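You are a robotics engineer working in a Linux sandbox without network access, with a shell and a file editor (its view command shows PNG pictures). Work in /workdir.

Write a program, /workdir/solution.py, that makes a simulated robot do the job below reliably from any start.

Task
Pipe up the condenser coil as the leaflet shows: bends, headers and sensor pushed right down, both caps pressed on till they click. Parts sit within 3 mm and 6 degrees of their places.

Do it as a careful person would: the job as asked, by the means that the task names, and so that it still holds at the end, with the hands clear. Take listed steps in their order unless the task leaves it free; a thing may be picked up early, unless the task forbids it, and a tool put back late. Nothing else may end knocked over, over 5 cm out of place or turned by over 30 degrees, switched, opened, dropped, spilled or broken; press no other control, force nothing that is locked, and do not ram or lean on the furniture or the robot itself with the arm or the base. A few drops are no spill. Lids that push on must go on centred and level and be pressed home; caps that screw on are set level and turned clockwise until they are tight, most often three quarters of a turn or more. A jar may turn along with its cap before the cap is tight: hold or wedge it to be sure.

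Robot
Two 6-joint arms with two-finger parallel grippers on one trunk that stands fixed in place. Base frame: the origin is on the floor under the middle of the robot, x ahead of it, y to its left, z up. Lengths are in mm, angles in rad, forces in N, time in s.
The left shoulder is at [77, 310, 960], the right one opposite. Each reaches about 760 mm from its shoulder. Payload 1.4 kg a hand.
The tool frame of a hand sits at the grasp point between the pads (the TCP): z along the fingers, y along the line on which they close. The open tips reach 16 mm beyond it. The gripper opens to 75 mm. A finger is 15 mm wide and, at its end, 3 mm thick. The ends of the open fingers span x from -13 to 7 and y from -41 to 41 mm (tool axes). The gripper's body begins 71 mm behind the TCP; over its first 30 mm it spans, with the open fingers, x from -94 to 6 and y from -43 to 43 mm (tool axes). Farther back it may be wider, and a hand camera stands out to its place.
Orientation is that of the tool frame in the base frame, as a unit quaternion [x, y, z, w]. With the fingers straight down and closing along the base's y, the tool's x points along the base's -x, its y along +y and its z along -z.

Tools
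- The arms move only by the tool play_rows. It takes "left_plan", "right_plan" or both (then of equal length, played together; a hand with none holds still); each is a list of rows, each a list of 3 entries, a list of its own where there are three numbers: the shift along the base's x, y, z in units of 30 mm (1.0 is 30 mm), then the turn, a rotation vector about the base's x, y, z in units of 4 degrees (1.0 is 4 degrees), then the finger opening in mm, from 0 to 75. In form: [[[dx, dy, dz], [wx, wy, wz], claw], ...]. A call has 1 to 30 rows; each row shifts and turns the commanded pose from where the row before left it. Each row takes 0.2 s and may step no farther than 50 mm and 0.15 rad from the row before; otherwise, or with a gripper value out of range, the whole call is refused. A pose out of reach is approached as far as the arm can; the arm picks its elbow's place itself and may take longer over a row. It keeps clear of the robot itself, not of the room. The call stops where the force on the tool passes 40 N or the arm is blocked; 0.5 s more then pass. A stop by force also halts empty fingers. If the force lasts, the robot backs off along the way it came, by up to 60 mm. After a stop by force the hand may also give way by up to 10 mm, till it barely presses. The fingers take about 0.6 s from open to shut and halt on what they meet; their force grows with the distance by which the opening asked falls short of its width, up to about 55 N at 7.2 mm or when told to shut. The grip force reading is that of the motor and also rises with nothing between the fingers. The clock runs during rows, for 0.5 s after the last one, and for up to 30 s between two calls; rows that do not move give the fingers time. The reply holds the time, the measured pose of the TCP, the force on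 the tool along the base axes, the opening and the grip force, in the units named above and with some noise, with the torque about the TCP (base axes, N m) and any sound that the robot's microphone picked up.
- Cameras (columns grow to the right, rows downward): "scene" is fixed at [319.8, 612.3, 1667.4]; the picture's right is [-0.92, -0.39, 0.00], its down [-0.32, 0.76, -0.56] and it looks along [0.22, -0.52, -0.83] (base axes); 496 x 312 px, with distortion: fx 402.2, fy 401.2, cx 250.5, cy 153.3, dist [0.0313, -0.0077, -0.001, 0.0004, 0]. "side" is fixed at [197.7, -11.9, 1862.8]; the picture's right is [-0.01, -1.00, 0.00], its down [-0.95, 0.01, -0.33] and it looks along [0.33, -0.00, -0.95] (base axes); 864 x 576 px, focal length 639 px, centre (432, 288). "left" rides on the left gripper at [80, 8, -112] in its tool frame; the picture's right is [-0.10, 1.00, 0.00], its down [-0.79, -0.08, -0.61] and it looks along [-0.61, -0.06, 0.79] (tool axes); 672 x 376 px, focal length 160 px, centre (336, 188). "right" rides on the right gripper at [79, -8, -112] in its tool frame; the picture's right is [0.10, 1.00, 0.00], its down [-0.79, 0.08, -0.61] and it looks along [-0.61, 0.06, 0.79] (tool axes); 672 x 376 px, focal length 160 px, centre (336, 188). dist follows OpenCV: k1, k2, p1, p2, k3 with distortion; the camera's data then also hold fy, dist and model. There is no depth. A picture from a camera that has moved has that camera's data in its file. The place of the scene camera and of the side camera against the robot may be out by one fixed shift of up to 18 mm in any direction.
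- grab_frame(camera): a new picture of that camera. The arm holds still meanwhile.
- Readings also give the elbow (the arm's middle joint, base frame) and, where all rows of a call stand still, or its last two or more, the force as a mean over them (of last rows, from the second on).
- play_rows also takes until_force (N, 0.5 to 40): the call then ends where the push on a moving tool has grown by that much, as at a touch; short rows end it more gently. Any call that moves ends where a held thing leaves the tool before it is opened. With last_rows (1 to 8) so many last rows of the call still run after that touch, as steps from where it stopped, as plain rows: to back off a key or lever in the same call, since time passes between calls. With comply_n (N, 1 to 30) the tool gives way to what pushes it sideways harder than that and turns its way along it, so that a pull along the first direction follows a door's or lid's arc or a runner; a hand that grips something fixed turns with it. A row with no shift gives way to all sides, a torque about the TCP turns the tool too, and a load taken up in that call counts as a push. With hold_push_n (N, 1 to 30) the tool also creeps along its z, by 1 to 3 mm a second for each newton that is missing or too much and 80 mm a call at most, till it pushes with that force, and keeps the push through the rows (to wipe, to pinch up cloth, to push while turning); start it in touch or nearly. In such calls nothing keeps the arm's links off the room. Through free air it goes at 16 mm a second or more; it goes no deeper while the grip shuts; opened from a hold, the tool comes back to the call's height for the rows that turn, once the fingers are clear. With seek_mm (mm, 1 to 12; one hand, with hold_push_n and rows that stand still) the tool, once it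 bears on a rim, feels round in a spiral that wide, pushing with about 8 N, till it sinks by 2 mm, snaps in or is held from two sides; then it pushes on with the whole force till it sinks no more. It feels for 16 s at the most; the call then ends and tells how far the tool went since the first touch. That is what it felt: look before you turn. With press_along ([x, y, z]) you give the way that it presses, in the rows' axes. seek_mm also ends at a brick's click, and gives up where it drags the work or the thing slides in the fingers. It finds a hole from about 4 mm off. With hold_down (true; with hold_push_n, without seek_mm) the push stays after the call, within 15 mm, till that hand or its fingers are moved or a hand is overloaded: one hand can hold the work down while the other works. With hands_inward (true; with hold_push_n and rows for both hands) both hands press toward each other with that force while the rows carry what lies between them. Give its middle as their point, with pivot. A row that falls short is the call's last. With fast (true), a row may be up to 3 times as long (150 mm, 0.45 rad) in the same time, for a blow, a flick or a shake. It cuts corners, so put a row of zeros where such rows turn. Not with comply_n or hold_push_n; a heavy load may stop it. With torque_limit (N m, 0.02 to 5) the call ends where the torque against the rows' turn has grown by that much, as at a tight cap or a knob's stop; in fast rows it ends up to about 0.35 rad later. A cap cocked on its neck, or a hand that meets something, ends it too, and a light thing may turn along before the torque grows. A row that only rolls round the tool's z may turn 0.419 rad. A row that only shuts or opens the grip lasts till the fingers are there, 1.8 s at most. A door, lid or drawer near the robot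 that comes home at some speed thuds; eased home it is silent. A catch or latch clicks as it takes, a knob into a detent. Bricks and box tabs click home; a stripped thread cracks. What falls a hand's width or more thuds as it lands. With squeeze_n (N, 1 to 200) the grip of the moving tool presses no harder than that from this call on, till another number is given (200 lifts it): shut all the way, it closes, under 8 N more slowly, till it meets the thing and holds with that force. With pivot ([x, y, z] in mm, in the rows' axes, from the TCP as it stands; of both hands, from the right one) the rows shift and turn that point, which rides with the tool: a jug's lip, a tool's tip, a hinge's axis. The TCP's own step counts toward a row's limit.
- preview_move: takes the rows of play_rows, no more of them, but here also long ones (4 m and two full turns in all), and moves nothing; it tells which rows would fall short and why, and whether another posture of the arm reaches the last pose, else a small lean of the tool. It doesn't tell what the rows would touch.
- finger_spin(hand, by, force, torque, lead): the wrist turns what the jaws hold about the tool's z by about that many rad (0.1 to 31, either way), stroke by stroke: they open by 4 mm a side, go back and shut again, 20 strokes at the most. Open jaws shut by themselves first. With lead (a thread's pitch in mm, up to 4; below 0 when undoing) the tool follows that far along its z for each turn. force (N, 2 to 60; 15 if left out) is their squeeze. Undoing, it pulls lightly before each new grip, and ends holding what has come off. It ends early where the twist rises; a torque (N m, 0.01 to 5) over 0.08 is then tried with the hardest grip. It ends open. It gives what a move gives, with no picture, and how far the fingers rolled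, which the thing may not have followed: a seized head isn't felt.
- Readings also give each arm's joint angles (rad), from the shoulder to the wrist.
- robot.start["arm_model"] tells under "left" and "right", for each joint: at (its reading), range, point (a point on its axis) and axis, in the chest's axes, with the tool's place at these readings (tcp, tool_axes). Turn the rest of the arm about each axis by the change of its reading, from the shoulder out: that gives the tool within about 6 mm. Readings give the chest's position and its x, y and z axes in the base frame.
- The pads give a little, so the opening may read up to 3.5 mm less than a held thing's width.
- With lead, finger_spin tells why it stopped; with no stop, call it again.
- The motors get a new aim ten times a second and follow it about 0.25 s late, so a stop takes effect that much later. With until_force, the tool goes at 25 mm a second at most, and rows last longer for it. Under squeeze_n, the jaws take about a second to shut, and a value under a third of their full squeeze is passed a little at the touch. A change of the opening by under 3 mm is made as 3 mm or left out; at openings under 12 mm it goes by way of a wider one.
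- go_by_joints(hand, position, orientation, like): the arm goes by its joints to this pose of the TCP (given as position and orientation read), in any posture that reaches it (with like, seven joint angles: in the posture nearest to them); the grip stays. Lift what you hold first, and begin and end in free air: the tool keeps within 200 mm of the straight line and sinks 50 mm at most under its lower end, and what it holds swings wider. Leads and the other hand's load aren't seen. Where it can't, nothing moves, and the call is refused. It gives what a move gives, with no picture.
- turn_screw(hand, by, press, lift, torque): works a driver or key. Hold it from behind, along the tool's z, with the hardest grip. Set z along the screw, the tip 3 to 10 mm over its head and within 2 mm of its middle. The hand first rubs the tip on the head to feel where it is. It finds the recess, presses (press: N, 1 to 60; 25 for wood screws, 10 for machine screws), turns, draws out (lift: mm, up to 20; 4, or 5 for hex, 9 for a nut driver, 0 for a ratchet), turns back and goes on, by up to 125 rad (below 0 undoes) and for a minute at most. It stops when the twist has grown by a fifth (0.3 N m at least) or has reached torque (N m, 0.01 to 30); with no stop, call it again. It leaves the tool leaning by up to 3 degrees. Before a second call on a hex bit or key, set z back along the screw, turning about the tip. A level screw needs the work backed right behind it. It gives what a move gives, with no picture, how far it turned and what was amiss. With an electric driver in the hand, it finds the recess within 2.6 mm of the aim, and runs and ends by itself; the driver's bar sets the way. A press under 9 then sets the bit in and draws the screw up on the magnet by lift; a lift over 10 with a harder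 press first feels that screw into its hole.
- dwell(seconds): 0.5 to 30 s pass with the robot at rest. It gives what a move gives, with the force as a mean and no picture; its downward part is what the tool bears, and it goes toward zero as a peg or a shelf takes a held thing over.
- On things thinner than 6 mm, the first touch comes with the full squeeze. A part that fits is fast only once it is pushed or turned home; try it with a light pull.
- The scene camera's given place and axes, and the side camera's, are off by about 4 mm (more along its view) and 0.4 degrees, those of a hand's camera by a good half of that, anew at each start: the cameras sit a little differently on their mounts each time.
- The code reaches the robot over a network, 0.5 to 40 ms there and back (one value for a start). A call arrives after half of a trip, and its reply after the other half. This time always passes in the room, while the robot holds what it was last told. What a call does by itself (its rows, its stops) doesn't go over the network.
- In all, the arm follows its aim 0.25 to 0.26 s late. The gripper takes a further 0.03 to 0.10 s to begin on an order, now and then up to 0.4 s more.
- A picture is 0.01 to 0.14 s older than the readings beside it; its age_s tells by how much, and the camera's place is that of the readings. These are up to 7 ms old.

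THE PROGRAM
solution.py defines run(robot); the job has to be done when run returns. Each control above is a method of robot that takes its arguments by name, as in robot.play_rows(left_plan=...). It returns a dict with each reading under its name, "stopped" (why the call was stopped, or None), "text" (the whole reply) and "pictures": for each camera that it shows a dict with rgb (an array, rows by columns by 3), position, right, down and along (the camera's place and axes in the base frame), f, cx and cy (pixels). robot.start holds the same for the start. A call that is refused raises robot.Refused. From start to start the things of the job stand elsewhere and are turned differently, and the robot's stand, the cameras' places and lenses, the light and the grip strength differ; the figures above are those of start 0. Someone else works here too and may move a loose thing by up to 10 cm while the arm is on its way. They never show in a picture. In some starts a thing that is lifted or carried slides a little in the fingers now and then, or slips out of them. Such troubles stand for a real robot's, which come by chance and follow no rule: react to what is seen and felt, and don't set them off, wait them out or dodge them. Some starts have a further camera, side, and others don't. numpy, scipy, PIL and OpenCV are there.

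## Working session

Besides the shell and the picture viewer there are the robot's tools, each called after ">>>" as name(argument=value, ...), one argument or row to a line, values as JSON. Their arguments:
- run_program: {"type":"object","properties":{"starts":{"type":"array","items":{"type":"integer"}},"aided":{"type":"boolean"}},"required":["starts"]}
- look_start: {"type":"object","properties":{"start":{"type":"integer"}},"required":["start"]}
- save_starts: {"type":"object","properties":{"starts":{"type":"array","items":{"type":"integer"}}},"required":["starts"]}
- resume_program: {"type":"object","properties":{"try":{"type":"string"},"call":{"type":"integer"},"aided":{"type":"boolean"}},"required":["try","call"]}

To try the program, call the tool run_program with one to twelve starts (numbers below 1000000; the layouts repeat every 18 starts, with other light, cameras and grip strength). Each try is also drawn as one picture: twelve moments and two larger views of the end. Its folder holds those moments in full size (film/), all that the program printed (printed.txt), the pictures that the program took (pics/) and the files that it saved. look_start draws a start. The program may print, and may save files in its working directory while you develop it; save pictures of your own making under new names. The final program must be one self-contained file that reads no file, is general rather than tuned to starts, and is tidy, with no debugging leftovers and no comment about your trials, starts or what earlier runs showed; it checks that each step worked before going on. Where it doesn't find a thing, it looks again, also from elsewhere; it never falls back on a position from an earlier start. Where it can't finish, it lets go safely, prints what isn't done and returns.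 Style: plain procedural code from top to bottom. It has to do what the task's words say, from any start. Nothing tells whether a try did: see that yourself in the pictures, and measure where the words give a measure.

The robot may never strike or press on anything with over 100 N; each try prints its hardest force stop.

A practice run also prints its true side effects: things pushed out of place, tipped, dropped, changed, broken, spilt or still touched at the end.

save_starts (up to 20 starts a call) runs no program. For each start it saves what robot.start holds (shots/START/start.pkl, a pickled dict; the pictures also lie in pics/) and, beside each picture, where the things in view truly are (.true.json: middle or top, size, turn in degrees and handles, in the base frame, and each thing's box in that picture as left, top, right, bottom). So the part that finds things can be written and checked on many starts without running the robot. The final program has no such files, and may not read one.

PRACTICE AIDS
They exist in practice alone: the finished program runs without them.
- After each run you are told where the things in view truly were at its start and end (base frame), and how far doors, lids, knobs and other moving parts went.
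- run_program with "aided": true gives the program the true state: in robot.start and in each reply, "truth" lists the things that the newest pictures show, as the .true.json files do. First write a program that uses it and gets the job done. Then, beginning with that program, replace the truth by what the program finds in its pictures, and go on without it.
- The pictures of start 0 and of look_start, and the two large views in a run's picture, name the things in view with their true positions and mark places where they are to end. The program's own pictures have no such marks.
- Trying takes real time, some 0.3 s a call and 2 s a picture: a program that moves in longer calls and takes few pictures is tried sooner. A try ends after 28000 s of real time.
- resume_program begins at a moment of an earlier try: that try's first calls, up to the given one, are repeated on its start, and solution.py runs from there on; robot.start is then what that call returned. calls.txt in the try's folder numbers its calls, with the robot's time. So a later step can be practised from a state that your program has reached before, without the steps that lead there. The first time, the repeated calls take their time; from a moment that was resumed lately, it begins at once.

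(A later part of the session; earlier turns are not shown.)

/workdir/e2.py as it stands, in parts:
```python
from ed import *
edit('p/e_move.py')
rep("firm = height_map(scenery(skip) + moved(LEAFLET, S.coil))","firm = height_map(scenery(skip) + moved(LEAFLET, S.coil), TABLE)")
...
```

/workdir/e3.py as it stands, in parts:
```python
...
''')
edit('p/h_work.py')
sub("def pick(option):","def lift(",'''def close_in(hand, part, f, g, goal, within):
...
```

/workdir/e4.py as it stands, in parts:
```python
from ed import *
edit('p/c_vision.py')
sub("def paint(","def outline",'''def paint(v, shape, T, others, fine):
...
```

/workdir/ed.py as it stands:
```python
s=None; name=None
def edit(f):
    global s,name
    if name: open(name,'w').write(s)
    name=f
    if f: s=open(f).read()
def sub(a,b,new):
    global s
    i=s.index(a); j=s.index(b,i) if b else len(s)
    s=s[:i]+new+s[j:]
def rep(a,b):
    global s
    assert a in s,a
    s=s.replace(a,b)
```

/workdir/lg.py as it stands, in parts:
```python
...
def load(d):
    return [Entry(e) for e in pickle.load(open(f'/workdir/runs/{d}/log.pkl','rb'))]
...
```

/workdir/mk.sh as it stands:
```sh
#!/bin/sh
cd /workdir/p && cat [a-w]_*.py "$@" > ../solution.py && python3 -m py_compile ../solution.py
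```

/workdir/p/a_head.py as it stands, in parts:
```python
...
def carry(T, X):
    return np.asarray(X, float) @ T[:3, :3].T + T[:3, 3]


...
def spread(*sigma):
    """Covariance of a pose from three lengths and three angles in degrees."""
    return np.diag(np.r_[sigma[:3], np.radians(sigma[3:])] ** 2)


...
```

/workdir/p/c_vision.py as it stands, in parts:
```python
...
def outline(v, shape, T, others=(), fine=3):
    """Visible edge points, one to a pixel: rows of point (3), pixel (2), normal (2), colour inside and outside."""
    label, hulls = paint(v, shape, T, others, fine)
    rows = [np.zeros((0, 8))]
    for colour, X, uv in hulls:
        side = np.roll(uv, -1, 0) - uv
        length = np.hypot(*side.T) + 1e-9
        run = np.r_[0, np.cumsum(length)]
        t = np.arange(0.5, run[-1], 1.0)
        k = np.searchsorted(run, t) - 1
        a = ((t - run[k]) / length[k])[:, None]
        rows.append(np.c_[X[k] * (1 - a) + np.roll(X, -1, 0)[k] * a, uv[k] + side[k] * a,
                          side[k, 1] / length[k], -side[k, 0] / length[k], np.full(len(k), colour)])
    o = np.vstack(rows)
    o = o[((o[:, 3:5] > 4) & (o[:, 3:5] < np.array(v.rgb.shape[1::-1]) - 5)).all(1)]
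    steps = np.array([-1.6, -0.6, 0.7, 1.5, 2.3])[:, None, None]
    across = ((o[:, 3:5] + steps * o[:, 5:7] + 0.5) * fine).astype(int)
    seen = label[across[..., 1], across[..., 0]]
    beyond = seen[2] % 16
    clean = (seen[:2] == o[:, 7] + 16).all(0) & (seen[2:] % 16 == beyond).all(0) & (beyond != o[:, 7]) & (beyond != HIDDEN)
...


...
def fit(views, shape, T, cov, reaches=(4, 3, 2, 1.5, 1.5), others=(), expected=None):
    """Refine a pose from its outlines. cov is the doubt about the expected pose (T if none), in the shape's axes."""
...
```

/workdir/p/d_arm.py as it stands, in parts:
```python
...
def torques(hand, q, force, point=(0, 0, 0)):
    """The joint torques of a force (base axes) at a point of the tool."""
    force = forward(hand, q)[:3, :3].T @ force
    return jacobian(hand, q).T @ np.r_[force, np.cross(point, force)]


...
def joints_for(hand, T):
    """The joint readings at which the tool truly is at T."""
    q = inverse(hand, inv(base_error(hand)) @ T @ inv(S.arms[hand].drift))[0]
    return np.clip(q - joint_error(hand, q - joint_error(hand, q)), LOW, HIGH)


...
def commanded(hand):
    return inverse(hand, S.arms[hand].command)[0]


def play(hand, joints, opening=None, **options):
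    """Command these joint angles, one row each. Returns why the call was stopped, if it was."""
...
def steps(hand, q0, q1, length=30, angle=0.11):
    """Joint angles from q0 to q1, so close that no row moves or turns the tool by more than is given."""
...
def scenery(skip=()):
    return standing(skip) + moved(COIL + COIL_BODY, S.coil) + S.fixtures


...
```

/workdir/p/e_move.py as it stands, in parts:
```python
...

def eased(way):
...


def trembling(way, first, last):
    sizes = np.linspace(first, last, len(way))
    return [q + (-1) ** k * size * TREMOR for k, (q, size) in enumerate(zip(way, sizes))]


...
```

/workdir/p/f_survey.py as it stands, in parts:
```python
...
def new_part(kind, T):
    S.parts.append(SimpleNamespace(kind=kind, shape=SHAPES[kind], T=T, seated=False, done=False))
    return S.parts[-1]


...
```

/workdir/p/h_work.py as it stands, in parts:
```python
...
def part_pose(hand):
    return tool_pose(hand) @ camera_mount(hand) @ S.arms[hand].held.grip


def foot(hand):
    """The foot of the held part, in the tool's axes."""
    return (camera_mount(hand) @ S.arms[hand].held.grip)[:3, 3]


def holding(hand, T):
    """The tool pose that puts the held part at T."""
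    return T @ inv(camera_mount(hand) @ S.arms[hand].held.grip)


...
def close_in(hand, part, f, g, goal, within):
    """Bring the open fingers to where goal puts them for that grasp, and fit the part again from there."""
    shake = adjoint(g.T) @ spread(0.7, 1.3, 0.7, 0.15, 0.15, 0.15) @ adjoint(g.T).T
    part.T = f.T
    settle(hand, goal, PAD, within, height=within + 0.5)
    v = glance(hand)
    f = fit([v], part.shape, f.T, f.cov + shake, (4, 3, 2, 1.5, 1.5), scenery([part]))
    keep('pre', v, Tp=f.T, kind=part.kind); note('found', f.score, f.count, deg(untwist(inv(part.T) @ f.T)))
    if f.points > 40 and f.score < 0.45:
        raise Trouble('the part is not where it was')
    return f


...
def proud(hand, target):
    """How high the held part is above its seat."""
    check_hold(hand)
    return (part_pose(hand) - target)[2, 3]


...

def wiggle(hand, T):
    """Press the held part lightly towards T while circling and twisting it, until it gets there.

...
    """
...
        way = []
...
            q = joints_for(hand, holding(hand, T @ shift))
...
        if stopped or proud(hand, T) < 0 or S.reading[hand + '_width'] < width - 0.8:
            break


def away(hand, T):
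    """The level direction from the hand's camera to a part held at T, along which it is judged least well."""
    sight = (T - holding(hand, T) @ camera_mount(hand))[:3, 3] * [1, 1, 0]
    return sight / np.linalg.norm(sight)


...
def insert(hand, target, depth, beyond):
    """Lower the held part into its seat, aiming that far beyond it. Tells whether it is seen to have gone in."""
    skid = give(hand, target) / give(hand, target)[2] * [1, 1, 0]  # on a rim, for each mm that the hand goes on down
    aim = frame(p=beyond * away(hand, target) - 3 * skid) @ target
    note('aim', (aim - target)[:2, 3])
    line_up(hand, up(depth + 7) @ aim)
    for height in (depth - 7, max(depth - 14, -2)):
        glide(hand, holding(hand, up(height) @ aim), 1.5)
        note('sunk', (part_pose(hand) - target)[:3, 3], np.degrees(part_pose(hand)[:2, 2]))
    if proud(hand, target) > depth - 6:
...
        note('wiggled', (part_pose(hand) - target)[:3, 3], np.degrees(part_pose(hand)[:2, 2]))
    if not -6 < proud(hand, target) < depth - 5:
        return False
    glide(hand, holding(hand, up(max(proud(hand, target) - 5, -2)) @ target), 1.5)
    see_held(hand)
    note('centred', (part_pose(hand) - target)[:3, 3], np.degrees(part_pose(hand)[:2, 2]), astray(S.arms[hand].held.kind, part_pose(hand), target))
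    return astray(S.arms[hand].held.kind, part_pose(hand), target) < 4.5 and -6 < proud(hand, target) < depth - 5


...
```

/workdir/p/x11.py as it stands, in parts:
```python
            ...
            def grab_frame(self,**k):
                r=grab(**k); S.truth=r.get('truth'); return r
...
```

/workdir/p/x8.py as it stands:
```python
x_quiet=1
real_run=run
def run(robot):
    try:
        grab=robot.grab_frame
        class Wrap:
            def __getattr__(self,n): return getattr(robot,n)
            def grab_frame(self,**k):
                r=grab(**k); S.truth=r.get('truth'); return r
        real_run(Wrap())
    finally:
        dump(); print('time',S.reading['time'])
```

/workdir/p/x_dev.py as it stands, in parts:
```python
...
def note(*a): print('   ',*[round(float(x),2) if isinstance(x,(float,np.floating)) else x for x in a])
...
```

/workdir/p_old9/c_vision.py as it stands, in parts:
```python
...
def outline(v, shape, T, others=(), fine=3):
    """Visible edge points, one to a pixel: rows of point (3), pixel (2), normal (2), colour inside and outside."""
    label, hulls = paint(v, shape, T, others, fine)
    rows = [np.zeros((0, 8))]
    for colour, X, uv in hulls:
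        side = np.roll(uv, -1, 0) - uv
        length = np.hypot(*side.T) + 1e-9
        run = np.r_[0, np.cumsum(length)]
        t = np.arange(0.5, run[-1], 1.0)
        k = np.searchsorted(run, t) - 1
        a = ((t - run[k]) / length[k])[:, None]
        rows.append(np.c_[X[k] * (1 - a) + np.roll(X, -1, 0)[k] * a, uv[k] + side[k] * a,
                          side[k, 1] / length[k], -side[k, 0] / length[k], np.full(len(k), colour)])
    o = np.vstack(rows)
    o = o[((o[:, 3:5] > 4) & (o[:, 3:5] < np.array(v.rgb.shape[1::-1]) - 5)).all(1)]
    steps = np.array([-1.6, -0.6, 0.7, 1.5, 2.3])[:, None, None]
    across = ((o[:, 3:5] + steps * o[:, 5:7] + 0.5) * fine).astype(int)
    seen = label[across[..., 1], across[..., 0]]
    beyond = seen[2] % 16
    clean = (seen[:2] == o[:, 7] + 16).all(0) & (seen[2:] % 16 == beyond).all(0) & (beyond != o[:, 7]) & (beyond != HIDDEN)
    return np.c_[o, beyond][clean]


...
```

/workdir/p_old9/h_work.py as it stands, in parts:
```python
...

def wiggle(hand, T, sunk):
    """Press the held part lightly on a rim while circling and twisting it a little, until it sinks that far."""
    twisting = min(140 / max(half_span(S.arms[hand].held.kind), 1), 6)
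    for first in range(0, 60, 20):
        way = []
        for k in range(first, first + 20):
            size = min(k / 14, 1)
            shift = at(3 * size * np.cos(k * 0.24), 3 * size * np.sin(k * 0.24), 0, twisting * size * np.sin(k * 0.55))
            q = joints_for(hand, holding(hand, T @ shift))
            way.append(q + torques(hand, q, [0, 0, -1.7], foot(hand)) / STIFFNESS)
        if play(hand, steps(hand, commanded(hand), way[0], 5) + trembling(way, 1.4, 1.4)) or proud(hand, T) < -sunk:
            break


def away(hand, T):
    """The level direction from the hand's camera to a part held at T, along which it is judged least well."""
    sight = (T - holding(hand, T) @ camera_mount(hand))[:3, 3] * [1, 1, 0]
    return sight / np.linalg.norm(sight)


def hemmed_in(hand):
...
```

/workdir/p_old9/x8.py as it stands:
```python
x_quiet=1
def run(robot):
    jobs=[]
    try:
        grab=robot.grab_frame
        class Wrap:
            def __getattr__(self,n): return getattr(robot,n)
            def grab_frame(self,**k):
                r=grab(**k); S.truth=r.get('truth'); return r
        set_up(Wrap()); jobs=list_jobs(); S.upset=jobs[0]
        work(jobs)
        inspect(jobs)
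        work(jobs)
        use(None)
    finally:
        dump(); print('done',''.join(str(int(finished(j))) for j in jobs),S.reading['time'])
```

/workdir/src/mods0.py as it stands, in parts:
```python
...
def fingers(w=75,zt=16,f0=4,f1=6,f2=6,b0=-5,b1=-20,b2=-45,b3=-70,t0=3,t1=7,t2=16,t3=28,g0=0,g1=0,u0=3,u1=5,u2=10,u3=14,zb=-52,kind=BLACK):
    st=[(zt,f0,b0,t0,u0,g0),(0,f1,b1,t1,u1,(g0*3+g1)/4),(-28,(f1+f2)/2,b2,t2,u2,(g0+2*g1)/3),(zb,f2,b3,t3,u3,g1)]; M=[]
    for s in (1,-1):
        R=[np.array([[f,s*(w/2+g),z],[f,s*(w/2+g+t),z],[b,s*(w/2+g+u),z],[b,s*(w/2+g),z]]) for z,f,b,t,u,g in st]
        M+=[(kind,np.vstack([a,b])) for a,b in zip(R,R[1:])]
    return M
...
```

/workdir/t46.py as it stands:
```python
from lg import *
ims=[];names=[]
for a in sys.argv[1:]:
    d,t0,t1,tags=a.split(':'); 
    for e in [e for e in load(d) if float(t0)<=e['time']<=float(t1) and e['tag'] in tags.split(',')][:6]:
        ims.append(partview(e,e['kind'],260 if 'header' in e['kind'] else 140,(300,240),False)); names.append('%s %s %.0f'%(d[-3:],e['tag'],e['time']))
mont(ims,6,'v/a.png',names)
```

```bash
cd /workdir; python3 - <<'E'
exec(open('ed.py').read())
edit('p/h_work.py')
sub("def wiggle(hand, T, sunk):","def away(hand, T):",'''def wiggle(hand, T, sunk):
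    """Press the held part lightly towards T while circling and twisting it, until it is that much above T.

    A bend is hardly moved sideways, as it would tip over in the fingers.
    """
    kind, width, t = S.arms[hand].held.kind, S.reading[hand + '_width'], np.linspace(0, np.pi, 24)
    radius, twisting = (1.2, 4) if kind == 'bend' else (3, 1.8 * (kind in CAPS))
    for size, phase in ((0.7, 0), (1, 2), (1.3, 4)):
        way = []
        for swell, a, b in zip(size * np.sin(t), 4 * t + phase, 4 * t):
            shift = at(radius * swell * np.cos(a), radius * swell * np.sin(a), 0, twisting * swell * np.sin(b))
            q = joints_for(hand, holding(hand, T @ shift))
            way.append(q + torques(hand, q, [0, 0, -1.3], foot(hand)) / STIFFNESS)
        stopped = play(hand, steps(hand, commanded(hand), way[0], 4) + trembling(way, 1.4, 1.4) + way[-1:])
        note('wiggle', (part_pose(hand) - T)[:3, 3], S.reading[hand + '_width'])
        if stopped or proud(hand, T) < sunk or S.reading[hand + '_width'] < width - 0.8:
            break


''')
rep("wiggle(hand, up(depth - 1) @ target, 5)","wiggle(hand, up(depth - 6) @ target, 0)")
rep("def wiggle(hand, T, sunk):","def wiggle(hand, T):")
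rep("until it is that much above T.","until it gets there.")
rep("proud(hand, T) < sunk or","proud(hand, T) < 0 or")
rep("wiggle(hand, up(depth - 6) @ target, 0)","wiggle(hand, up(depth - 6) @ target)")
edit('p/e_move.py')
sub("def eased(way):","def trembling(",'''def eased(way):
    """The same way with a gentle end, and a pause in which the arm comes to rest."""
    slowing = [0.4 * way[-2] + 0.6 * way[-1], 0.1 * way[-2] + 0.9 * way[-1]] if len(way) > 1 else []
    return way[:-1] + slowing + way[-1:] * 4


''')
edit('p/c_vision.py')
rep("    return np.c_[o, beyond][clean]","    sunk = (beyond == SLATE) & (carry(T, o[:, :3])[:, 2] < BLOCK + 0.5)\n    return np.c_[o, beyond][clean & ~sunk]")
edit(None)
E
cat > t60.py <<'E'
from lg import *
import builtins
print=builtins.print
for d in sys.argv[1:]:
  rows=[]
  for e in load(d):
    if e['tag']=='pre':
        S.coil=e['coil']; S.fixtures=e['fixtures']; S.parts=[]
        for k,T in e['parts']:
            if T is not None and np.linalg.norm((T-e['Tp'])[:3,3])>14: new_part(k,T)
        f=fit([e['v']],SHAPES[e['kind']],e['Tp'],spread(1,1,1,.5,.5,1),(2,1.5,1.5),scenery())
        rows.append((round(f.score,2),int(f.points),e['kind'][:3],int(e['time']),*(f.T-e['Tp'])[:3,3].round(1).tolist()))
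  print(d,[tuple(map(str,r)) and ' '.join(map(str,r)) for r in sorted(rows)[:6]])
E
python3 t60.py 035_start260 035_start254 035_start255 035_start266 035_start263
```

```text
035_start260 ['0.12 413 inl 1137 -0.0 -0.0 -0.3', '0.17 479 inl 1679 -0.1 0.1 -0.3', '0.17 771 inl 1529 0.1 -0.2 0.1', '0.18 478 inl 1445 0.1 0.1 0.1', '0.18 770 inl 1294 0.4 -0.3 0.0', '0.19 393 inl 994 -0.2 0.1 -0.4']
035_start254 ['0.58 122 ben 402 -0.0 0.3 -0.1', '0.62 225 ben 880 -0.1 -0.1 0.1', '0.63 121 ben 398 -0.0 0.5 -0.2', '0.72 134 ben 741 0.1 0.2 -0.4', '0.73 206 ben 906 0.1 0.0 -0.1', '0.74 120 ben 480 -0.0 0.1 -0.2']
035_start255 ['0.65 226 ben 131 -0.1 0.1 -0.0', '0.66 118 ben 409 0.0 -0.2 -0.3', '0.7 115 ben 499 -0.2 0.1 -0.2', '0.7 119 ben 645 -0.1 0.2 -0.1', '0.72 170 ben 716 0.0 0.0 -0.0', '0.72 203 ben 786 0.1 0.0 -0.1']
035_start266 ['0.69 211 ben 725 -0.0 0.1 -0.2', '0.71 187 ben 881 0.1 0.0 -0.1', '0.72 926 inl 952 0.0 -0.0 -0.1', '0.73 121 ben 525 -0.2 -0.2 -0.0', '0.73 136 ben 348 -0.0 -0.0 0.1', '0.74 133 ben 261 -0.2 0.1 -0.1']
035_start263 ['0.75 126 ben 413 -0.1 -0.2 -0.1', '0.8 183 ben 617 0.0 -0.0 -0.2', '0.81 109 ben 484 0.0 -0.3 -0.1', '0.82 131 ben 478 0.1 0.1 -0.0', '0.83 131 ben 80 0.0 -0.1 -0.0', '0.84 122 ben 344 -0.1 -0.2 -0.0']
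```

```bash
cd /workdir; sed -i 's/for r in sorted(rows)\[:6\]/for r in sorted(r for r in rows if r[2]!="inl")[:6]/' t60.py; python3 t60.py 035_start260; grep -h -c "found" runs/035_*/notes.txt; grep -h "found" runs/035_*/notes.txt runs/034_*/notes.txt | awk '$1=="found" && $2<0.62{print $2,$3}' | sort | tr '\n' ';'
```

```text
035_start260 ['0.48 90 ben 293 0.2 -0.1 -0.9', '0.6 93 ben 455 -0.4 -0.4 -1.0', '0.62 156 ben 864 0.0 0.1 -0.4', '0.63 89 ben 460 0.1 -0.2 -0.7', '0.63 155 ben 860 0.0 -0.0 0.2', '0.64 90 ben 374 -0.1 -0.3 -0.9']
62
53
49
59
53
51
52
62
0.12 50;0.16 77;0.17 127;0.18 140;0.18 41;0.18 72;0.19 72;0.19 89;0.2 86;0.24 112;0.25 105;0.25 211;0.34 32;0.4 39;0.46 46;0.58 123;0.58 57;0.59 94;0.61 62;0.61 76;
```

```bash
cd /workdir; grep -B1 -A3 -E "found (0.18 41|0.25 211)" runs/03[45]_*/notes.txt | cut -c1-200; sed -i 's/if f.points > 40 and f.score < 0.45:/if f.points > 40 and f.score < 0.35:/' p/h_work.py; ./mk.sh x_dev.py x8.py
```

```text
runs/034_start238/notes.txt-PLAN 869s  inlet header left 68 [743. 398. 745.] lean 0 tilt 72 cant 0 15.8 31.8 margin [8. 9.] gap [ 4. 12.] sight 1.0
runs/034_start238/notes.txt:    found 0.25 211 [ 9.02  4.    0.4   0.31 -0.22  0.07]
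runs/034_start238/notes.txt-inlet header: the part is not where it was 879.5 []
runs/034_start238/notes.txt-    survey [] inl 0.59 0.86 out 0.59 0.82 red 0.83 0.96 blu 0.84 0.97 sen 0.83 0.88
runs/034_start238/notes.txt-PLAN 937s  inlet header left 65 [742. 398. 745.] lean 0 tilt 76 cant 0 15.8 31.8 margin [8. 7.] gap [4. 8.] sight 1.0
--
runs/034_start249/notes.txt-PLAN 896s  bend right 99 [ 428. -241.  740.] lean 0 tilt 57 cant 0 12.7 28.7 margin [24. 40.] gap [6. 6.] sight 1.0
runs/034_start249/notes.txt:    found 0.18 41 [ -2.47 -12.87   0.21  -0.01  -0.03  -0.18]
runs/034_start249/notes.txt-bend: the part is not where it was 900.6 []
runs/034_start249/notes.txt-    survey [('bend', 1)] inl 0.59 0.87 out 0.58 0.84 red 0.91 0.93 blu 0.93 0.99 sen 0.83 0.87
runs/034_start249/notes.txt-    maybe bend 0.6 [ 443.18 -210.17  744.27]
```

>>> run_program(
  starts=[260,254,270,271,275,277,280,282],
  aided=true,
)

```text
start 260: the program ran to its end; ended at 2198 s after 771 calls; force stops 0; side effects: none; picture: runs/043_start260/film.png
truly, at the start (base frame, mm): copper coil bend middle [500.0, 173.0, 766.0], turned -4.0 degrees; copper coil bend middle [497.0, 131.0, 766.0], turned -4.0 degrees; copper coil bend middle [494.0, 89.0, 766.0], turned -4.0 degrees; copper coil bend middle [492.0, 47.0, 766.0], turned -4.0 degrees; copper coil bend middle [489.0, 5.0, 766.0], turned -4.0 degrees; copper coil bend middle [486.0, -37.0, 766.0], turned -4.0 degrees; copper coil bend middle [483.0, -79.0, 766.0], turned -4.0 degrees; copper coil bend middle [481.0, -121.0, 766.0], turned -4.0 degrees; copper coil bend middle [478.0, -163.0, 766.0], turned -4.0 degrees; copper coil bend middle [475.0, -204.0, 766.0], turned -4.0 degrees; inlet header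 middle [774.0, 341.0, 793.0], turned -15.0 degrees; outlet header middle [677.0, -211.0, 793.0], turned -1.0 degrees; yellow coil sensor middle [567.0, -277.0, 767.0], turned 10.0 degrees; red header cap middle [605.0, 312.0, 749.0], turned 125.0 degrees; blue header cap middle [710.0, -333.0, 749.0], turned -111.0 degrees
truly, at the end (base frame, mm): copper coil bend middle [688.0, 136.0, 862.0], turned 90.0 degrees; copper coil bend middle [655.0, 116.0, 862.0], turned 91.0 degrees; copper coil bend middle [622.0, 136.0, 862.0], turned 89.0 degrees; copper coil bend middle [639.0, 183.0, 862.0], turned -30.0 degrees; copper coil bend middle [639.0, 31.0, 862.0], turned -30.0 degrees; copper coil bend middle [671.0, -83.0, 862.0], turned 30.0 degrees; copper coil bend middle [671.0, 69.0, 862.0], turned 29.0 degrees; copper coil bend middle [622.0, -17.0, 862.0], turned -90.0 degrees; copper coil bend middle [655.0, -36.0, 862.0], turned -90.0 degrees; copper coil bend middle [688.0, -17.0, 862.0], turned -90.0 degrees; inlet header middle [783.0, 351.0, 792.0], turned -15.0 degrees; outlet header middle [622.0, 2.0, 889.0], turned 90.0 degrees; yellow coil sensor middle [685.0, -117.0, 862.0], turned 57.0 degrees; red header cap middle [608.0, 312.0, 749.0], turned 123.0 degrees; blue header cap middle [622.0, 2.0, 931.0], turned -80.0 degrees; sensor holder block middle [620.0, -295.0, 747.0], turned -90.0 degrees
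bend: the part is not where it was 255.3 []
inlet header: the part is not where it was 945.4 []
inlet header: the part is not where it was 1035.7 []
inlet header: the part is not where it was 1130.1 []
inlet header: the part is not where it was 1236.7 []
inlet header: the part is not where it was 1324.7 []
inlet header: the part is not where it was 1417.2 []
inlet header: the part is not where it was 1514.4 []
inlet header: the part is not where it was 1615.7 []
inlet header: the part is not where it was 1702.4 []
inlet header: the part is not where it was 1804.4 []
not done: step 11 (inlet header), step 13 (red cap)
time 2198.1

start 254: the program ran to its end; ended at 1484 s after 486 calls; force stops 0; side effects: none; picture: runs/043_start254/film.png
truly, at the start (base frame, mm): copper coil bend middle [467.0, 172.0, 766.0], turned 3.0 degrees; copper coil bend middle [469.0, 130.0, 766.0], turned 3.0 degrees; copper coil bend middle [471.0, 88.0, 766.0], turned 3.0 degrees; copper coil bend middle [473.0, 46.0, 766.0], turned 3.0 degrees; copper coil bend middle [475.0, 4.0, 766.0], turned 3.0 degrees; copper coil bend middle [477.0, -38.0, 766.0], turned 3.0 degrees; copper coil bend middle [479.0, -80.0, 766.0], turned 3.0 degrees; copper coil bend middle [482.0, -122.0, 766.0], turned 3.0 degrees; copper coil bend middle [484.0, -164.0, 766.0], turned 3.0 degrees; copper coil bend middle [486.0, -206.0, 766.0], turned 3.0 degrees; inlet header middle [666.0, 281.0, 793.0], turned 3.0 degrees; outlet header middle [682.0, -258.0, 793.0], turned 0.0 degrees; yellow coil sensor middle [540.0, -254.0, 767.0], turned -176.0 degrees; red header cap middle [705.0, 344.0, 749.0], turned -115.0 degrees; blue header cap middle [666.0, -418.0, 749.0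], turned 157.0 degrees; bend holder block middle [476.0, -17.0, 747.0], turned -87.0 degrees
truly, at the end (base frame, mm): copper coil bend middle [688.0, 86.0, 862.0], turned 91.0 degrees; copper coil bend middle [655.0, 66.0, 862.0], turned 90.0 degrees; copper coil bend middle [622.0, 86.0, 862.0], turned 90.0 degrees; copper coil bend middle [638.0, 133.0, 862.0], turned -29.0 degrees; copper coil bend middle [639.0, -19.0, 862.0], turned -30.0 degrees; copper coil bend middle [671.0, -133.0, 862.0], turned 30.0 degrees; copper coil bend middle [672.0, 19.0, 862.0], turned 29.0 degrees; copper coil bend middle [622.0, -67.0, 862.0], turned -90.0 degrees; copper coil bend middle [655.0, -86.0, 862.0], turned -90.0 degrees; copper coil bend middle [688.0, -66.0, 862.0], turned 90.0 degrees; inlet header middle [688.0, 67.0, 889.0], turned -90.0 degrees; outlet header middle [622.0, -48.0, 889.0], turned 90.0 degrees; yellow coil sensor middle [685.0, -167.0, 862.0], turned -146.0 degrees; red header cap middle [688.0, 67.0, 931.0], turned -116.0 degrees; blue header cap middle [622.0, -48.0, 931.0], turned -170.0 degrees; sensor holder block middle [620.0, -345.0, 747.0], turned -90.0 degrees
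all parts are seated
time 1484.2

start 270: the program ran to its end; ended at 1622 s after 524 calls; force stops 0; side effects: none; picture: runs/043_start270/film.png
truly, at the start (base frame, mm): copper coil bend middle [491.0, 237.0, 761.0], turned -173.0 degrees; copper coil bend middle [496.0, 159.0, 766.0], turned -7.0 degrees; copper coil bend middle [491.0, 118.0, 766.0], turned -7.0 degrees; copper coil bend middle [486.0, 76.0, 766.0], turned -7.0 degrees; copper coil bend middle [481.0, 34.0, 766.0], turned -7.0 degrees; copper coil bend middle [475.0, -7.0, 766.0], turned -7.0 degrees; copper coil bend middle [470.0, -49.0, 766.0], turned -7.0 degrees; copper coil bend middle [465.0, -91.0, 766.0], turned -7.0 degrees; copper coil bend middle [460.0, -132.0, 766.0], turned -7.0 degrees; copper coil bend middle [455.0, -174.0, 766.0], turned -7.0 degrees; inlet header middle [676.0, 309.0, 793.0], turned 4.0 degrees; outlet header middle [655.0, -204.0, 793.0], turned 0.0 degrees; yellow coil sensor middle [515.0, -306.0, 767.0], turned -168.0 degrees; red header cap middle [538.0, 388.0, 749.0], turned -148.0 degrees; blue header cap middle [776.0, -257.0, 749.0], turned -102.0 degrees
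truly, at the end (base frame, mm): copper coil bend middle [688.0, 136.0, 862.0], turned -90.0 degrees; copper coil bend middle [655.0, 117.0, 862.0], turned 90.0 degrees; copper coil bend middle [622.0, 135.0, 862.0], turned 90.0 degrees; copper coil bend middle [639.0, 183.0, 862.0], turned -30.0 degrees; copper coil bend middle [639.0, 31.0, 862.0], turned -29.0 degrees; copper coil bend middle [672.0, -83.0, 862.0], turned 29.0 degrees; copper coil bend middle [672.0, 69.0, 862.0], turned 29.0 degrees; copper coil bend middle [622.0, -16.0, 862.0], turned -90.0 degrees; copper coil bend middle [655.0, -35.0, 862.0], turned -90.0 degrees; copper coil bend middle [688.0, -17.0, 862.0], turned -90.0 degrees; inlet header middle [688.0, 117.0, 889.0], turned -90.0 degrees; outlet header middle [622.0, 2.0, 889.0], turned 90.0 degrees; yellow coil sensor middle [685.0, -117.0, 862.0], turned -137.0 degrees; red header cap middle [688.0, 117.0, 931.0], turned -163.0 degrees; blue header cap middle [622.0, 2.0, 931.0], turned -61.0 degrees; sensor holder block middle [620.0, -295.0, 747.0], turned -90.0 degrees
all parts are seated
time 1622.2

start 271: the program ran to its end; ended at 1401 s after 466 calls; force stops 0; side effects: none; picture: runs/043_start271/film.png
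truly, at the start (base frame, mm): copper coil bend middle [464.0, 195.0, 766.0], turned -2.0 degrees; copper coil bend middle [462.0, 153.0, 766.0], turned -2.0 degrees; copper coil bend middle [461.0, 111.0, 766.0], turned -2.0 degrees; copper coil bend middle [460.0, 69.0, 766.0], turned -2.0 degrees; copper coil bend middle [459.0, 27.0, 766.0], turned -2.0 degrees; copper coil bend middle [458.0, -15.0, 766.0], turned -2.0 degrees; copper coil bend middle [457.0, -57.0, 766.0], turned -2.0 degrees; copper coil bend middle [455.0, -99.0, 766.0], turned -2.0 degrees; copper coil bend middle [454.0, -141.0, 766.0], turned -2.0 degrees; copper coil bend middle [422.0, -255.0, 761.0], turned 59.0 degrees; inlet header middle [629.0, 277.0, 793.0], turned -27.0 degrees; outlet header middle [643.0, -254.0, 793.0], turned 2.0 degrees; yellow coil sensor middle [513.0, -315.0, 767.0], turned -144.0 degrees; red header cap middle [726.0, 407.0, 749.0], turned 99.0 degrees; blue header cap middle [575.0, -410.0, 749.0], turned 81.0 degrees; bend holder block middle [458.0, 6.0, 747.0], turned -92.0 degrees
truly, at the end (base frame, mm): copper coil bend middle [638.0, 85.0, 862.0], turned 90.0 degrees; copper coil bend middle [605.0, 66.0, 862.0], turned 90.0 degrees; copper coil bend middle [572.0, 86.0, 862.0], turned 90.0 degrees; copper coil bend middle [589.0, 133.0, 862.0], turned -30.0 degrees; copper coil bend middle [588.0, -19.0, 862.0], turned -30.0 degrees; copper coil bend middle [622.0, -133.0, 862.0], turned 30.0 degrees; copper coil bend middle [622.0, 19.0, 862.0], turned 29.0 degrees; copper coil bend middle [572.0, -67.0, 862.0], turned -90.0 degrees; copper coil bend middle [605.0, -85.0, 862.0], turned -90.0 degrees; copper coil bend middle [638.0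, -67.0, 862.0], turned 90.0 degrees; inlet header middle [638.0, 67.0, 889.0], turned -90.0 degrees; outlet header middle [572.0, -48.0, 889.0], turned 90.0 degrees; yellow coil sensor middle [635.0, -167.0, 862.0], turned -114.0 degrees; red header cap middle [638.0, 67.0, 931.0], turned 55.0 degrees; blue header cap middle [572.0, -48.0, 931.0], turned 95.0 degrees; sensor holder block middle [570.0, -345.0, 747.0], turned -90.0 degrees
all parts are seated
time 1400.5

start 275: the program ran to its end; ended at 1521 s after 493 calls; force stops 0; side effects: none; picture: runs/043_start275/film.png
truly, at the start (base frame, mm): copper coil bend middle [471.0, 221.0, 766.0], turned 2.0 degrees; copper coil bend middle [473.0, 179.0, 766.0], turned 2.0 degrees; copper coil bend middle [475.0, 137.0, 766.0], turned 2.0 degrees; copper coil bend middle [476.0, 95.0, 766.0], turned 2.0 degrees; copper coil bend middle [478.0, 54.0, 766.0], turned 2.0 degrees; copper coil bend middle [480.0, 12.0, 766.0], turned 2.0 degrees; copper coil bend middle [482.0, -30.0, 766.0], turned 2.0 degrees; copper coil bend middle [484.0, -72.0, 766.0], turned 2.0 degrees; copper coil bend middle [485.0, -114.0, 766.0], turned 2.0 degrees; copper coil bend middle [487.0, -156.0, 766.0], turned 2.0 degrees; inlet header middle [611.0, 305.0, 793.0], turned 12.0 degrees; outlet header middle [614.0, -259.0, 793.0], turned 2.0 degrees; yellow coil sensor middle [456.0, -242.0, 767.0], turned 98.0 degrees; red header cap middle [782.0, 357.0, 749.0], turned 95.0 degrees; blue header cap middle [770.0, -311.0, 749.0], turned -45.0 degrees
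truly, at the end (base frame, mm): copper coil bend middle [688.0, 86.0, 862.0], turned -90.0 degrees; copper coil bend middle [655.0, 67.0, 862.0], turned 90.0 degrees; copper coil bend middle [622.0, 86.0, 862.0], turned 90.0 degrees; copper coil bend middle [638.0, 134.0, 862.0], turned -30.0 degrees; copper coil bend middle [639.0, -19.0, 862.0], turned -29.0 degrees; copper coil bend middle [672.0, -133.0, 862.0], turned 30.0 degrees; copper coil bend middle [671.0, 19.0, 862.0], turned 30.0 degrees; copper coil bend middle [622.0, -66.0, 862.0], turned -89.0 degrees; copper coil bend middle [655.0, -86.0, 862.0], turned -90.0 degrees; copper coil bend middle [688.0, -67.0, 862.0], turned -90.0 degrees; inlet header middle [688.0, 67.0, 889.0], turned -90.0 degrees; outlet header middle [622.0, -48.0, 889.0], turned 90.0 degrees; yellow coil sensor middle [685.0, -167.0, 862.0], turned 130.0 degrees; red header cap middle [688.0, 67.0, 931.0], turned 81.0 degrees; blue header cap middle [622.0, -48.0, 931.0], turned -58.0 degrees; header holder block middle [607.0, 304.0, 747.0], turned -79.0 degrees
all parts are seated
time 1520.9

start 277: the program crashed; ended at 1282 s after 410 calls; force stops 1, the hardest at 40 N; side effects: coil outlet is still touched; picture: runs/043_start277/film.png
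truly, at the start (base frame, mm): copper coil bend middle [483.0, 156.0, 766.0], turned 5.0 degrees; copper coil bend middle [487.0, 114.0, 766.0], turned 5.0 degrees; copper coil bend middle [490.0, 72.0, 766.0], turned 5.0 degrees; copper coil bend middle [494.0, 30.0, 766.0], turned 5.0 degrees; copper coil bend middle [497.0, -12.0, 766.0], turned 5.0 degrees; copper coil bend middle [501.0, -53.0, 766.0], turned 5.0 degrees; copper coil bend middle [504.0, -95.0, 766.0], turned 5.0 degrees; copper coil bend middle [507.0, -137.0, 766.0], turned 5.0 degrees; copper coil bend middle [511.0, -179.0, 766.0], turned 5.0 degrees; copper coil bend middle [514.0, -221.0, 766.0], turned 5.0 degrees; inlet header middle [599.0, 346.0, 793.0], turned 24.0 degrees; outlet header middle [742.0, -208.0, 793.0], turned -4.0 degrees; yellow coil sensor middle [555.0, -335.0, 767.0], turned 177.0 degrees; red header cap middle [780.0, 398.0, 749.0], turned -163.0 degrees; blue header cap middle [741.0, -276.0, 749.0], turned -52.0 degrees; bend holder block middle [499.0, -32.0, 747.0], turned -85.0 degrees
truly, at the end (base frame, mm): copper coil bend middle [688.0, 136.0, 862.0], turned 91.0 degrees; copper coil bend middle [655.0, 117.0, 862.0], turned 90.0 degrees; copper coil bend middle [622.0, 136.0, 862.0], turned 90.0 degrees; copper coil bend middle [639.0, 184.0, 862.0], turned -30.0 degrees; copper coil bend middle [639.0, 31.0, 862.0], turned -30.0 degrees; copper coil bend middle [672.0, -83.0, 862.0], turned 30.0 degrees; copper coil bend middle [672.0, 69.0, 862.0], turned 30.0 degrees; copper coil bend middle [622.0, -17.0, 862.0], turned -90.0 degrees; copper coil bend middle [655.0, -36.0, 862.0], turned -89.0 degrees; copper coil bend middle [688.0, -17.0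, 862.0], turned -90.0 degrees; inlet header middle [688.0, 116.0, 889.0], turned 90.0 degrees; outlet header middle [642.0, -120.0, 919.0], turned -45.0 degrees; yellow coil sensor middle [555.0, -335.0, 767.0], turned 177.0 degrees; red header cap middle [727.0, 387.0, 749.0], turned -138.0 degrees; blue header cap middle [741.0, -276.0, 749.0], turned -52.0 degrees; header holder block middle [735.0, -208.0, 747.0], turned -94.0 degrees
outlet header: a move was stopped 1274.7 []
time 1282.0
Traceback (most recent call last):
  File "solution.py", line 1779, in free_hand
    stand(hand)
    ~~~~~^^^^^^
  File "solution.py", line 1562, in stand
    T, part = resting_place(hand, handy), S.arms[hand].held
              ~~~~~~~~~~~~~^^^^^^^^^^^^^
  File "solution.py", line 1555, in resting_place
    raise Trouble('there is no place to leave the part')
<run_path>.Trouble: there is no place to leave the part

During handling of the above exception, another exception occurred:

Traceback (most recent call last):
  File "solution.py", line 1933, in run
    real_run(Wrap())
    ~~~~~~~~^^^^^^^^
  File "solution.py", line 1899, in run
    work(jobs)
    ~~~~^^^^^^
  File "solution.py", line 1845, in work
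    recover(S.upset)
    ~~~~~~~^^^^^^^^^
  File "solution.py", line 1792, in recover
    if S.busy and free_hand() and (clicked() or not job.on):
                  ~~~~~~~~~^^
  File "solution.py", line 1782, in free_hand
    print(trouble)
    ~~~~~^^^^^^^^^
  File "solution.py", line 1919, in print
    if 'x_quiet' not in globals() or not a[0].startswith((' ','PLAN')): builtins.print(*a,**k)
                                         ^^^^^^^^^^^^^^^
AttributeError: 'Trouble' object has no attribute 'startswith'

start 280: the program ran to its end; ended at 1445 s after 470 calls; force stops 0; side effects: none; picture: runs/043_start280/film.png
truly, at the start (base frame, mm): copper coil bend middle [506.0, 180.0, 766.0], turned 3.0 degrees; copper coil bend middle [508.0, 138.0, 766.0], turned 3.0 degrees; copper coil bend middle [510.0, 96.0, 766.0], turned 3.0 degrees; copper coil bend middle [512.0, 54.0, 766.0], turned 3.0 degrees; copper coil bend middle [515.0, 12.0, 766.0], turned 3.0 degrees; copper coil bend middle [517.0, -30.0, 766.0], turned 3.0 degrees; copper coil bend middle [519.0, -72.0, 766.0], turned 3.0 degrees; copper coil bend middle [521.0, -114.0, 766.0], turned 3.0 degrees; copper coil bend middle [523.0, -156.0, 766.0], turned 3.0 degrees; copper coil bend middle [525.0, -197.0, 766.0], turned 3.0 degrees; inlet header middle [655.0, 273.0, 793.0], turned -7.0 degrees; outlet header middle [718.0, -252.0, 793.0], turned 2.0 degrees; yellow coil sensor middle [458.0, -277.0, 767.0], turned 98.0 degrees; red header cap middle [516.0, 331.0, 749.0], turned 67.0 degrees; blue header cap middle [562.0, -337.0, 749.0], turned 71.0 degrees
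truly, at the end (base frame, mm): copper coil bend middle [688.0, 86.0, 862.0], turned 90.0 degrees; copper coil bend middle [655.0, 67.0, 862.0], turned 90.0 degrees; copper coil bend middle [622.0, 86.0, 862.0], turned 90.0 degrees; copper coil bend middle [638.0, 133.0, 862.0], turned -31.0 degrees; copper coil bend middle [638.0, -19.0, 862.0], turned -30.0 degrees; copper coil bend middle [672.0, -133.0, 862.0], turned 30.0 degrees; copper coil bend middle [672.0, 19.0, 862.0], turned 29.0 degrees; copper coil bend middle [622.0, -67.0, 862.0], turned -90.0 degrees; copper coil bend middle [655.0, -86.0, 862.0], turned -90.0 degrees; copper coil bend middle [688.0, -67.0, 862.0], turned -90.0 degrees; inlet header middle [688.0, 67.0, 889.0], turned -90.0 degrees; outlet header middle [622.0, -48.0, 889.0], turned 90.0 degrees; yellow coil sensor middle [685.0, -167.0, 862.0], turned 130.0 degrees; red header cap middle [688.0, 67.0, 931.0], turned 38.0 degrees; blue header cap middle [622.0, -48.0, 931.0], turned 101.0 degrees; sensor holder block middle [620.0, -345.0, 747.0], turned -90.0 degrees
all parts are seated
time 1445.0

start 282: the program ran to its end; ended at 1462 s after 477 calls; force stops 0; side effects: none; picture: runs/043_start282/film.png
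truly, at the start (base frame, mm): copper coil bend middle [357.0, 200.0, 761.0], turned -110.0 degrees; copper coil bend middle [475.0, 197.0, 766.0], turned 0.0 degrees; copper coil bend middle [475.0, 155.0, 766.0], turned 0.0 degrees; copper coil bend middle [475.0, 113.0, 766.0], turned 0.0 degrees; copper coil bend middle [475.0, 71.0, 766.0], turned 0.0 degrees; copper coil bend middle [475.0, 29.0, 766.0], turned 0.0 degrees; copper coil bend middle [475.0, -13.0, 766.0], turned 0.0 degrees; copper coil bend middle [475.0, -55.0, 766.0], turned 0.0 degrees; copper coil bend middle [475.0, -97.0, 766.0], turned 0.0 degrees; copper coil bend middle [475.0, -248.0, 761.0], turned -28.0 degrees; inlet header middle [644.0, 346.0, 793.0], turned -26.0 degrees; outlet header middle [637.0, -224.0, 793.0], turned -2.0 degrees; yellow coil sensor middle [640.0, -319.0, 767.0], turned 88.0 degrees; red header cap middle [506.0, 346.0, 749.0], turned 167.0 degrees; blue header cap middle [787.0, -323.0, 749.0], turned 49.0 degrees
truly, at the end (base frame, mm): copper coil bend middle [638.0, 136.0, 862.0], turned -90.0 degrees; copper coil bend middle [605.0, 117.0, 862.0], turned 90.0 degrees; copper coil bend middle [605.0, -35.0, 862.0], turned 90.0 degrees; copper coil bend middle [572.0, 135.0, 862.0], turned -89.0 degrees; copper coil bend middle [589.0, 183.0, 862.0], turned -29.0 degrees; copper coil bend middle [588.0, 31.0, 862.0], turned -30.0 degrees; copper coil bend middle [621.0, -83.0, 862.0], turned 30.0 degrees; copper coil bend middle [622.0, 69.0, 862.0], turned 29.0 degrees; copper coil bend middle [572.0, -16.0, 862.0], turned -90.0 degrees; copper coil bend middle [638.0, -17.0, 862.0], turned -90.0 degrees; inlet header middle [638.0, 117.0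, 889.0], turned -90.0 degrees; outlet header middle [573.0, 2.0, 889.0], turned 90.0 degrees; yellow coil sensor middle [635.0, -117.0, 862.0], turned 131.0 degrees; red header cap middle [638.0, 117.0, 931.0], turned 147.0 degrees; blue header cap middle [573.0, 2.0, 931.0], turned 53.0 degrees; sensor holder block middle [570.0, -295.0, 747.0], turned -90.0 degrees
all parts are seated
time 1461.6
```

```bash
cd /workdir; sed -i "s/not a\[0\].startswith/not str(a[0]).startswith/" p/x_dev.py; grep -B7 "the part is not" runs/043_start260/notes.txt | grep -v survey | cut -c1-170 | head -60; echo; tail -32 runs/043_start277/notes.txt | cut -c1-200
```

```text
    seen bend 1 True 0.97 164 [ 0.03 -0.08  0.81] [0.31 0.66]
PLAN 232s  bend left 79 [510. 129. 746.] lean 0 tilt 48 cant 0 50.8 66.8 margin [21. 30.] gap [4. 2.] sight 1.0 
    found 0.82 129 [ 3.67  5.25 -0.24 -0.01  0.    0.06]
    settle [ 0.63 -0.39  2.75]
    found 0.61 67 [-0.15 -0.67 -0.67  0.    0.01  0.04]
    settle [-0.45  0.23  1.31]
    found 0.31 30 [ 0.01 -0.86 -0.81  0.02 -0.02 -0.01]
bend: the part is not where it was 255.3 []
--
    settle [-1.57  0.86 -5.55]
    settle [-0.52 -0.18 -0.71]
    found 0.44 330 [-1.76  0.38 -0.55 -0.18  0.07  0.06]
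    aside [-0.65 -1.34  1.55]
    grip 0.0 15.8
    settle [ 0.1   0.44 -1.45]
    found 0.02 15 [ 0.5  -0.76  0.11 -0.01 -0.01  0.  ]
inlet header: the part is not where it was 945.4 []
PLAN 1013s  inlet header left 93 [796. 355. 745.] lean 0 tilt 76 cant 0 15.8 31.8 margin [ 8. 21.] gap [ 4. 12.] sight 1.0 
    found 0.52 266 [-1.67 -3.21 -0.73  0.01 -0.38  0.38]
    settle [0.83 0.44 1.9 ]
    found 0.31 247 [-2.44 -1.8  -2.82  0.1   0.34 -0.52]
inlet header: the part is not where it was 1035.7 []
PLAN 1102s  inlet header left 96 [796. 355. 745.] lean 0 tilt 76 cant 0 15.8 31.8 margin [13. 15.] gap [ 4. 12.] sight 1.0 
    found 0.59 365 [-1.37 -3.26 -1.14  0.02 -0.15  0.37]
    settle [-0.65 -0.43  0.19]
    found 0.38 292 [-1.82 -0.25 -1.63  0.04  0.17 -0.16]
    settle [ 0.98 -1.11  1.7 ]
    found 0.29 216 [-0.77  0.83 -0.53  0.03  0.06 -0.1 ]
inlet header: the part is not where it was 1130.1 []
--
    found 0.36 273 [-2.54  0.06 -1.9   0.03  0.15 -0.19]
    settle [-1.32 -0.04 -2.75]
    settle [0.41 0.57 1.78]
    found 0.36 259 [-1.91  0.34 -0.43  0.09  0.07 -0.09]
    aside [ 0.88 -1.08  2.  ]
    settle [-0.03 -0.19 -0.69]
    found 0.33 233 [-1.86 -0.44 -2.1   0.09  0.04 -0.03]
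inlet header: the part is not where it was 1236.7 []
PLAN 1303s  inlet header left 92 [798. 353. 745.] lean 0 tilt 76 cant 0 15.8 31.8 margin [11. 15.] gap [ 4. 12.] sight 1.0 
    found 0.57 327 [-0.82 -3.39 -1.16  0.01 -0.18  0.33]
    settle [ 1.   -1.39  2.12]
    found 0.35 265 [-3.05  1.02 -2.13  0.    0.17 -0.29]
inlet header: the part is not where it was 1324.7 []
PLAN 1390s  inlet header left 90 [798. 354. 745.] lean 0 tilt 76 cant 0 15.8 31.8 margin [ 6. 21.] gap [ 4. 12.] sight 1.0 
    found 0.53 295 [-3.32 -3.79 -1.59  0.03 -0.31 -0.02]
    settle [-0.71  1.33 -2.31]
    found 0.37 281 [-1.1  -0.06 -1.42  0.1   0.25 -0.12]
    settle [ 0.28 -0.56  1.01]
    found 0.03 26 [-0.23  0.   -1.95  0.   -0.08 -0.02]
inlet header: the part is not where it was 1417.2 []
--
PLAN 1484s  inlet header left 83 [798. 352. 745.] lean 0 tilt 76 cant 0 15.8 31.8 margin [12. 15.] gap [ 4. 12.] sight 1.0 
    found 0.61 372 [ 0.01 -3.53 -1.6   0.03 -0.32  0.76]
    settle [-0.14 -0.8   0.79]
    found 0.39 292 [-2.9   0.44 -1.46  0.01  0.17 -0.14]
    settle [ 0.88 -0.09  2.57]
    settle [-0.28  0.74 -1.82]
    found 0.3 213 [-1.61 -0.47 -1.74  0.05  0.06 -0.09]
inlet header: the part is not where it was 1514.4 []
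--

    sunk [ 0.74 -0.53  9.62] [-1.11  0.03]
    wiggle [-0.94  0.76 -3.52] 15.1
    wiggled [-0.94  0.76  2.98] [ 0.57 -0.16]
    held True [ 0.31  0.   -0.74] 0.83 555 [ 0.67  1.46  0.27  1.11 -0.59 -0.3 ] 15.1
    centred [-1.84 -0.08  0.77] [ 1.06 -0.18] 2.46
    seen inlet header 1 False 0.85 802 [-0.34 -0.02 -0.01] [ 0.46 -0.13]
PLAN 1203s  outlet header right 79 [ 744. -212.  746.] lean 0 tilt 72 cant 0 12.7 28.7 margin [13.  5.] gap [ 6. 12.] sight 1.0 
    found 0.78 654 [-3.07  1.92 -1.61  0.15 -0.2   0.28]
    settle [0.06 0.28 4.71]
    settle [1.74 0.6  2.23]
    found 0.73 700 [-2.28 -0.25 -0.3  -0.17  0.05 -0.22]
    settle [ 0.79 -0.26  6.42]
    settle [-1.23  1.79 -5.83]
    settle [ 0.83 -1.26  2.34]
    settle [-1.34  1.76 -5.89]
    found 0.82 619 [ 0.54 -1.44  0.38 -0.05  0.24  0.02]
    aside [-5.8  -1.16 -1.28]
    settle [-2.02  0.28 -3.28]
    settle [-0.72 -0.37 -6.  ]
    settle [ 2.79 -0.61  2.97]
    settle [-0.33 -0.53 -1.12]
    found 0.83 644 [ 0.96  1.41 -0.83  0.03 -0.01 -0.01]
    aside [ 0.13 -0.52 -0.2 ]
    grip 11.6 12.7
    settle [ -6.28   0.43 -22.22]
    settle [ 0.73 -0.21 -1.86]
    STOP stopped in row 13 (right hand): the force on the tool passed its limit at 40 N (the readings are from after the stop); the commanded pose is now the measured one
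outlet header: a move was stopped 1274.7 []
    held True [2.54 0.3  0.39] 0.87 647 [-0.89  0.18 -0.3  -0.2   0.06  0.09] 11.6
    rest -1000.0 0 0
there is no place to leave the part
time 1282.0
```

```bash
cd /workdir; python3 t46.py 043_start260:930:1040:pre 043_start260:240:256:pre 043_start277:1240:1290:held
```

```text
(no output)
```

View /workdir/v/a.png

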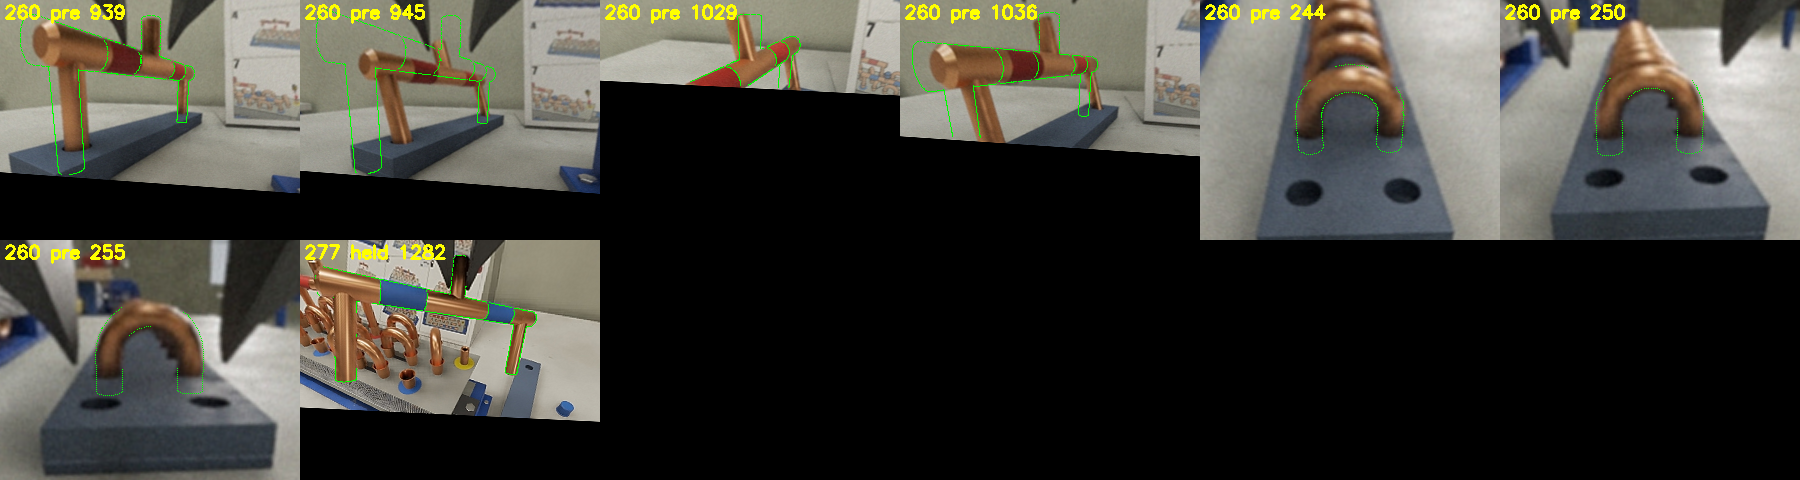

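```bash
cd /workdir; tail -8 runs/043_start277/calls.txt | tr '\n' ';'; sed -n '/^PLAN 9[0-9]*s  inlet/,/not where/p' runs/043_start260/notes.txt | head -12 | cut -c1-170
cat > solution.py <<'E'
import numpy as np,cv2
def run(robot):
    r=robot.start; print(r['text'])
    ims=[]
    for c in ('side','scene','right'):
        try: p=robot.grab_frame(camera=c)['pictures'][c]
        except Exception: continue
        ims.append(cv2.resize(np.array(p['rgb'])[...,::-1],(864,576)))
    cv2.imwrite('strip.png',np.hstack(ims))
E
```

```text
403 1258.5 s grab_frame;404 1259.7 s play_rows;405 1266.2 s play_rows;406 1271.3 s play_rows;407 1274.7 s play_rows;408 1281.3 s play_rows;409 1282.0 s play_rows;410 1282.0 s grab_frame;PLAN 903s  inlet header left 82 [787. 341. 745.] lean 0 tilt 72 cant 0 15.8 31.8 margin [ 9. 23.] gap [ 2. 12.] sight 1.0 
    found 0.85 467 [-4.29 -2.26  0.56  0.1  -0.24  0.28]
    settle [ 0.46 -1.49  1.63]
    found 0.78 580 [ 1.18 -0.58 -2.43 -0.27  0.23 -0.28]
    settle [ 0.94 -0.05  1.87]
    found 0.39 300 [-1.97  0.64 -1.19 -0.16  0.13  0.04]
    aside [ 3.   -1.13  1.36]
    settle [ 0.95 -0.98  3.6 ]
    settle [-1.57  0.86 -5.55]
    settle [-0.52 -0.18 -0.71]
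    found 0.44 330 [-1.76  0.38 -0.55 -0.18  0.07  0.06]
    aside [-0.65 -1.34  1.55]
```

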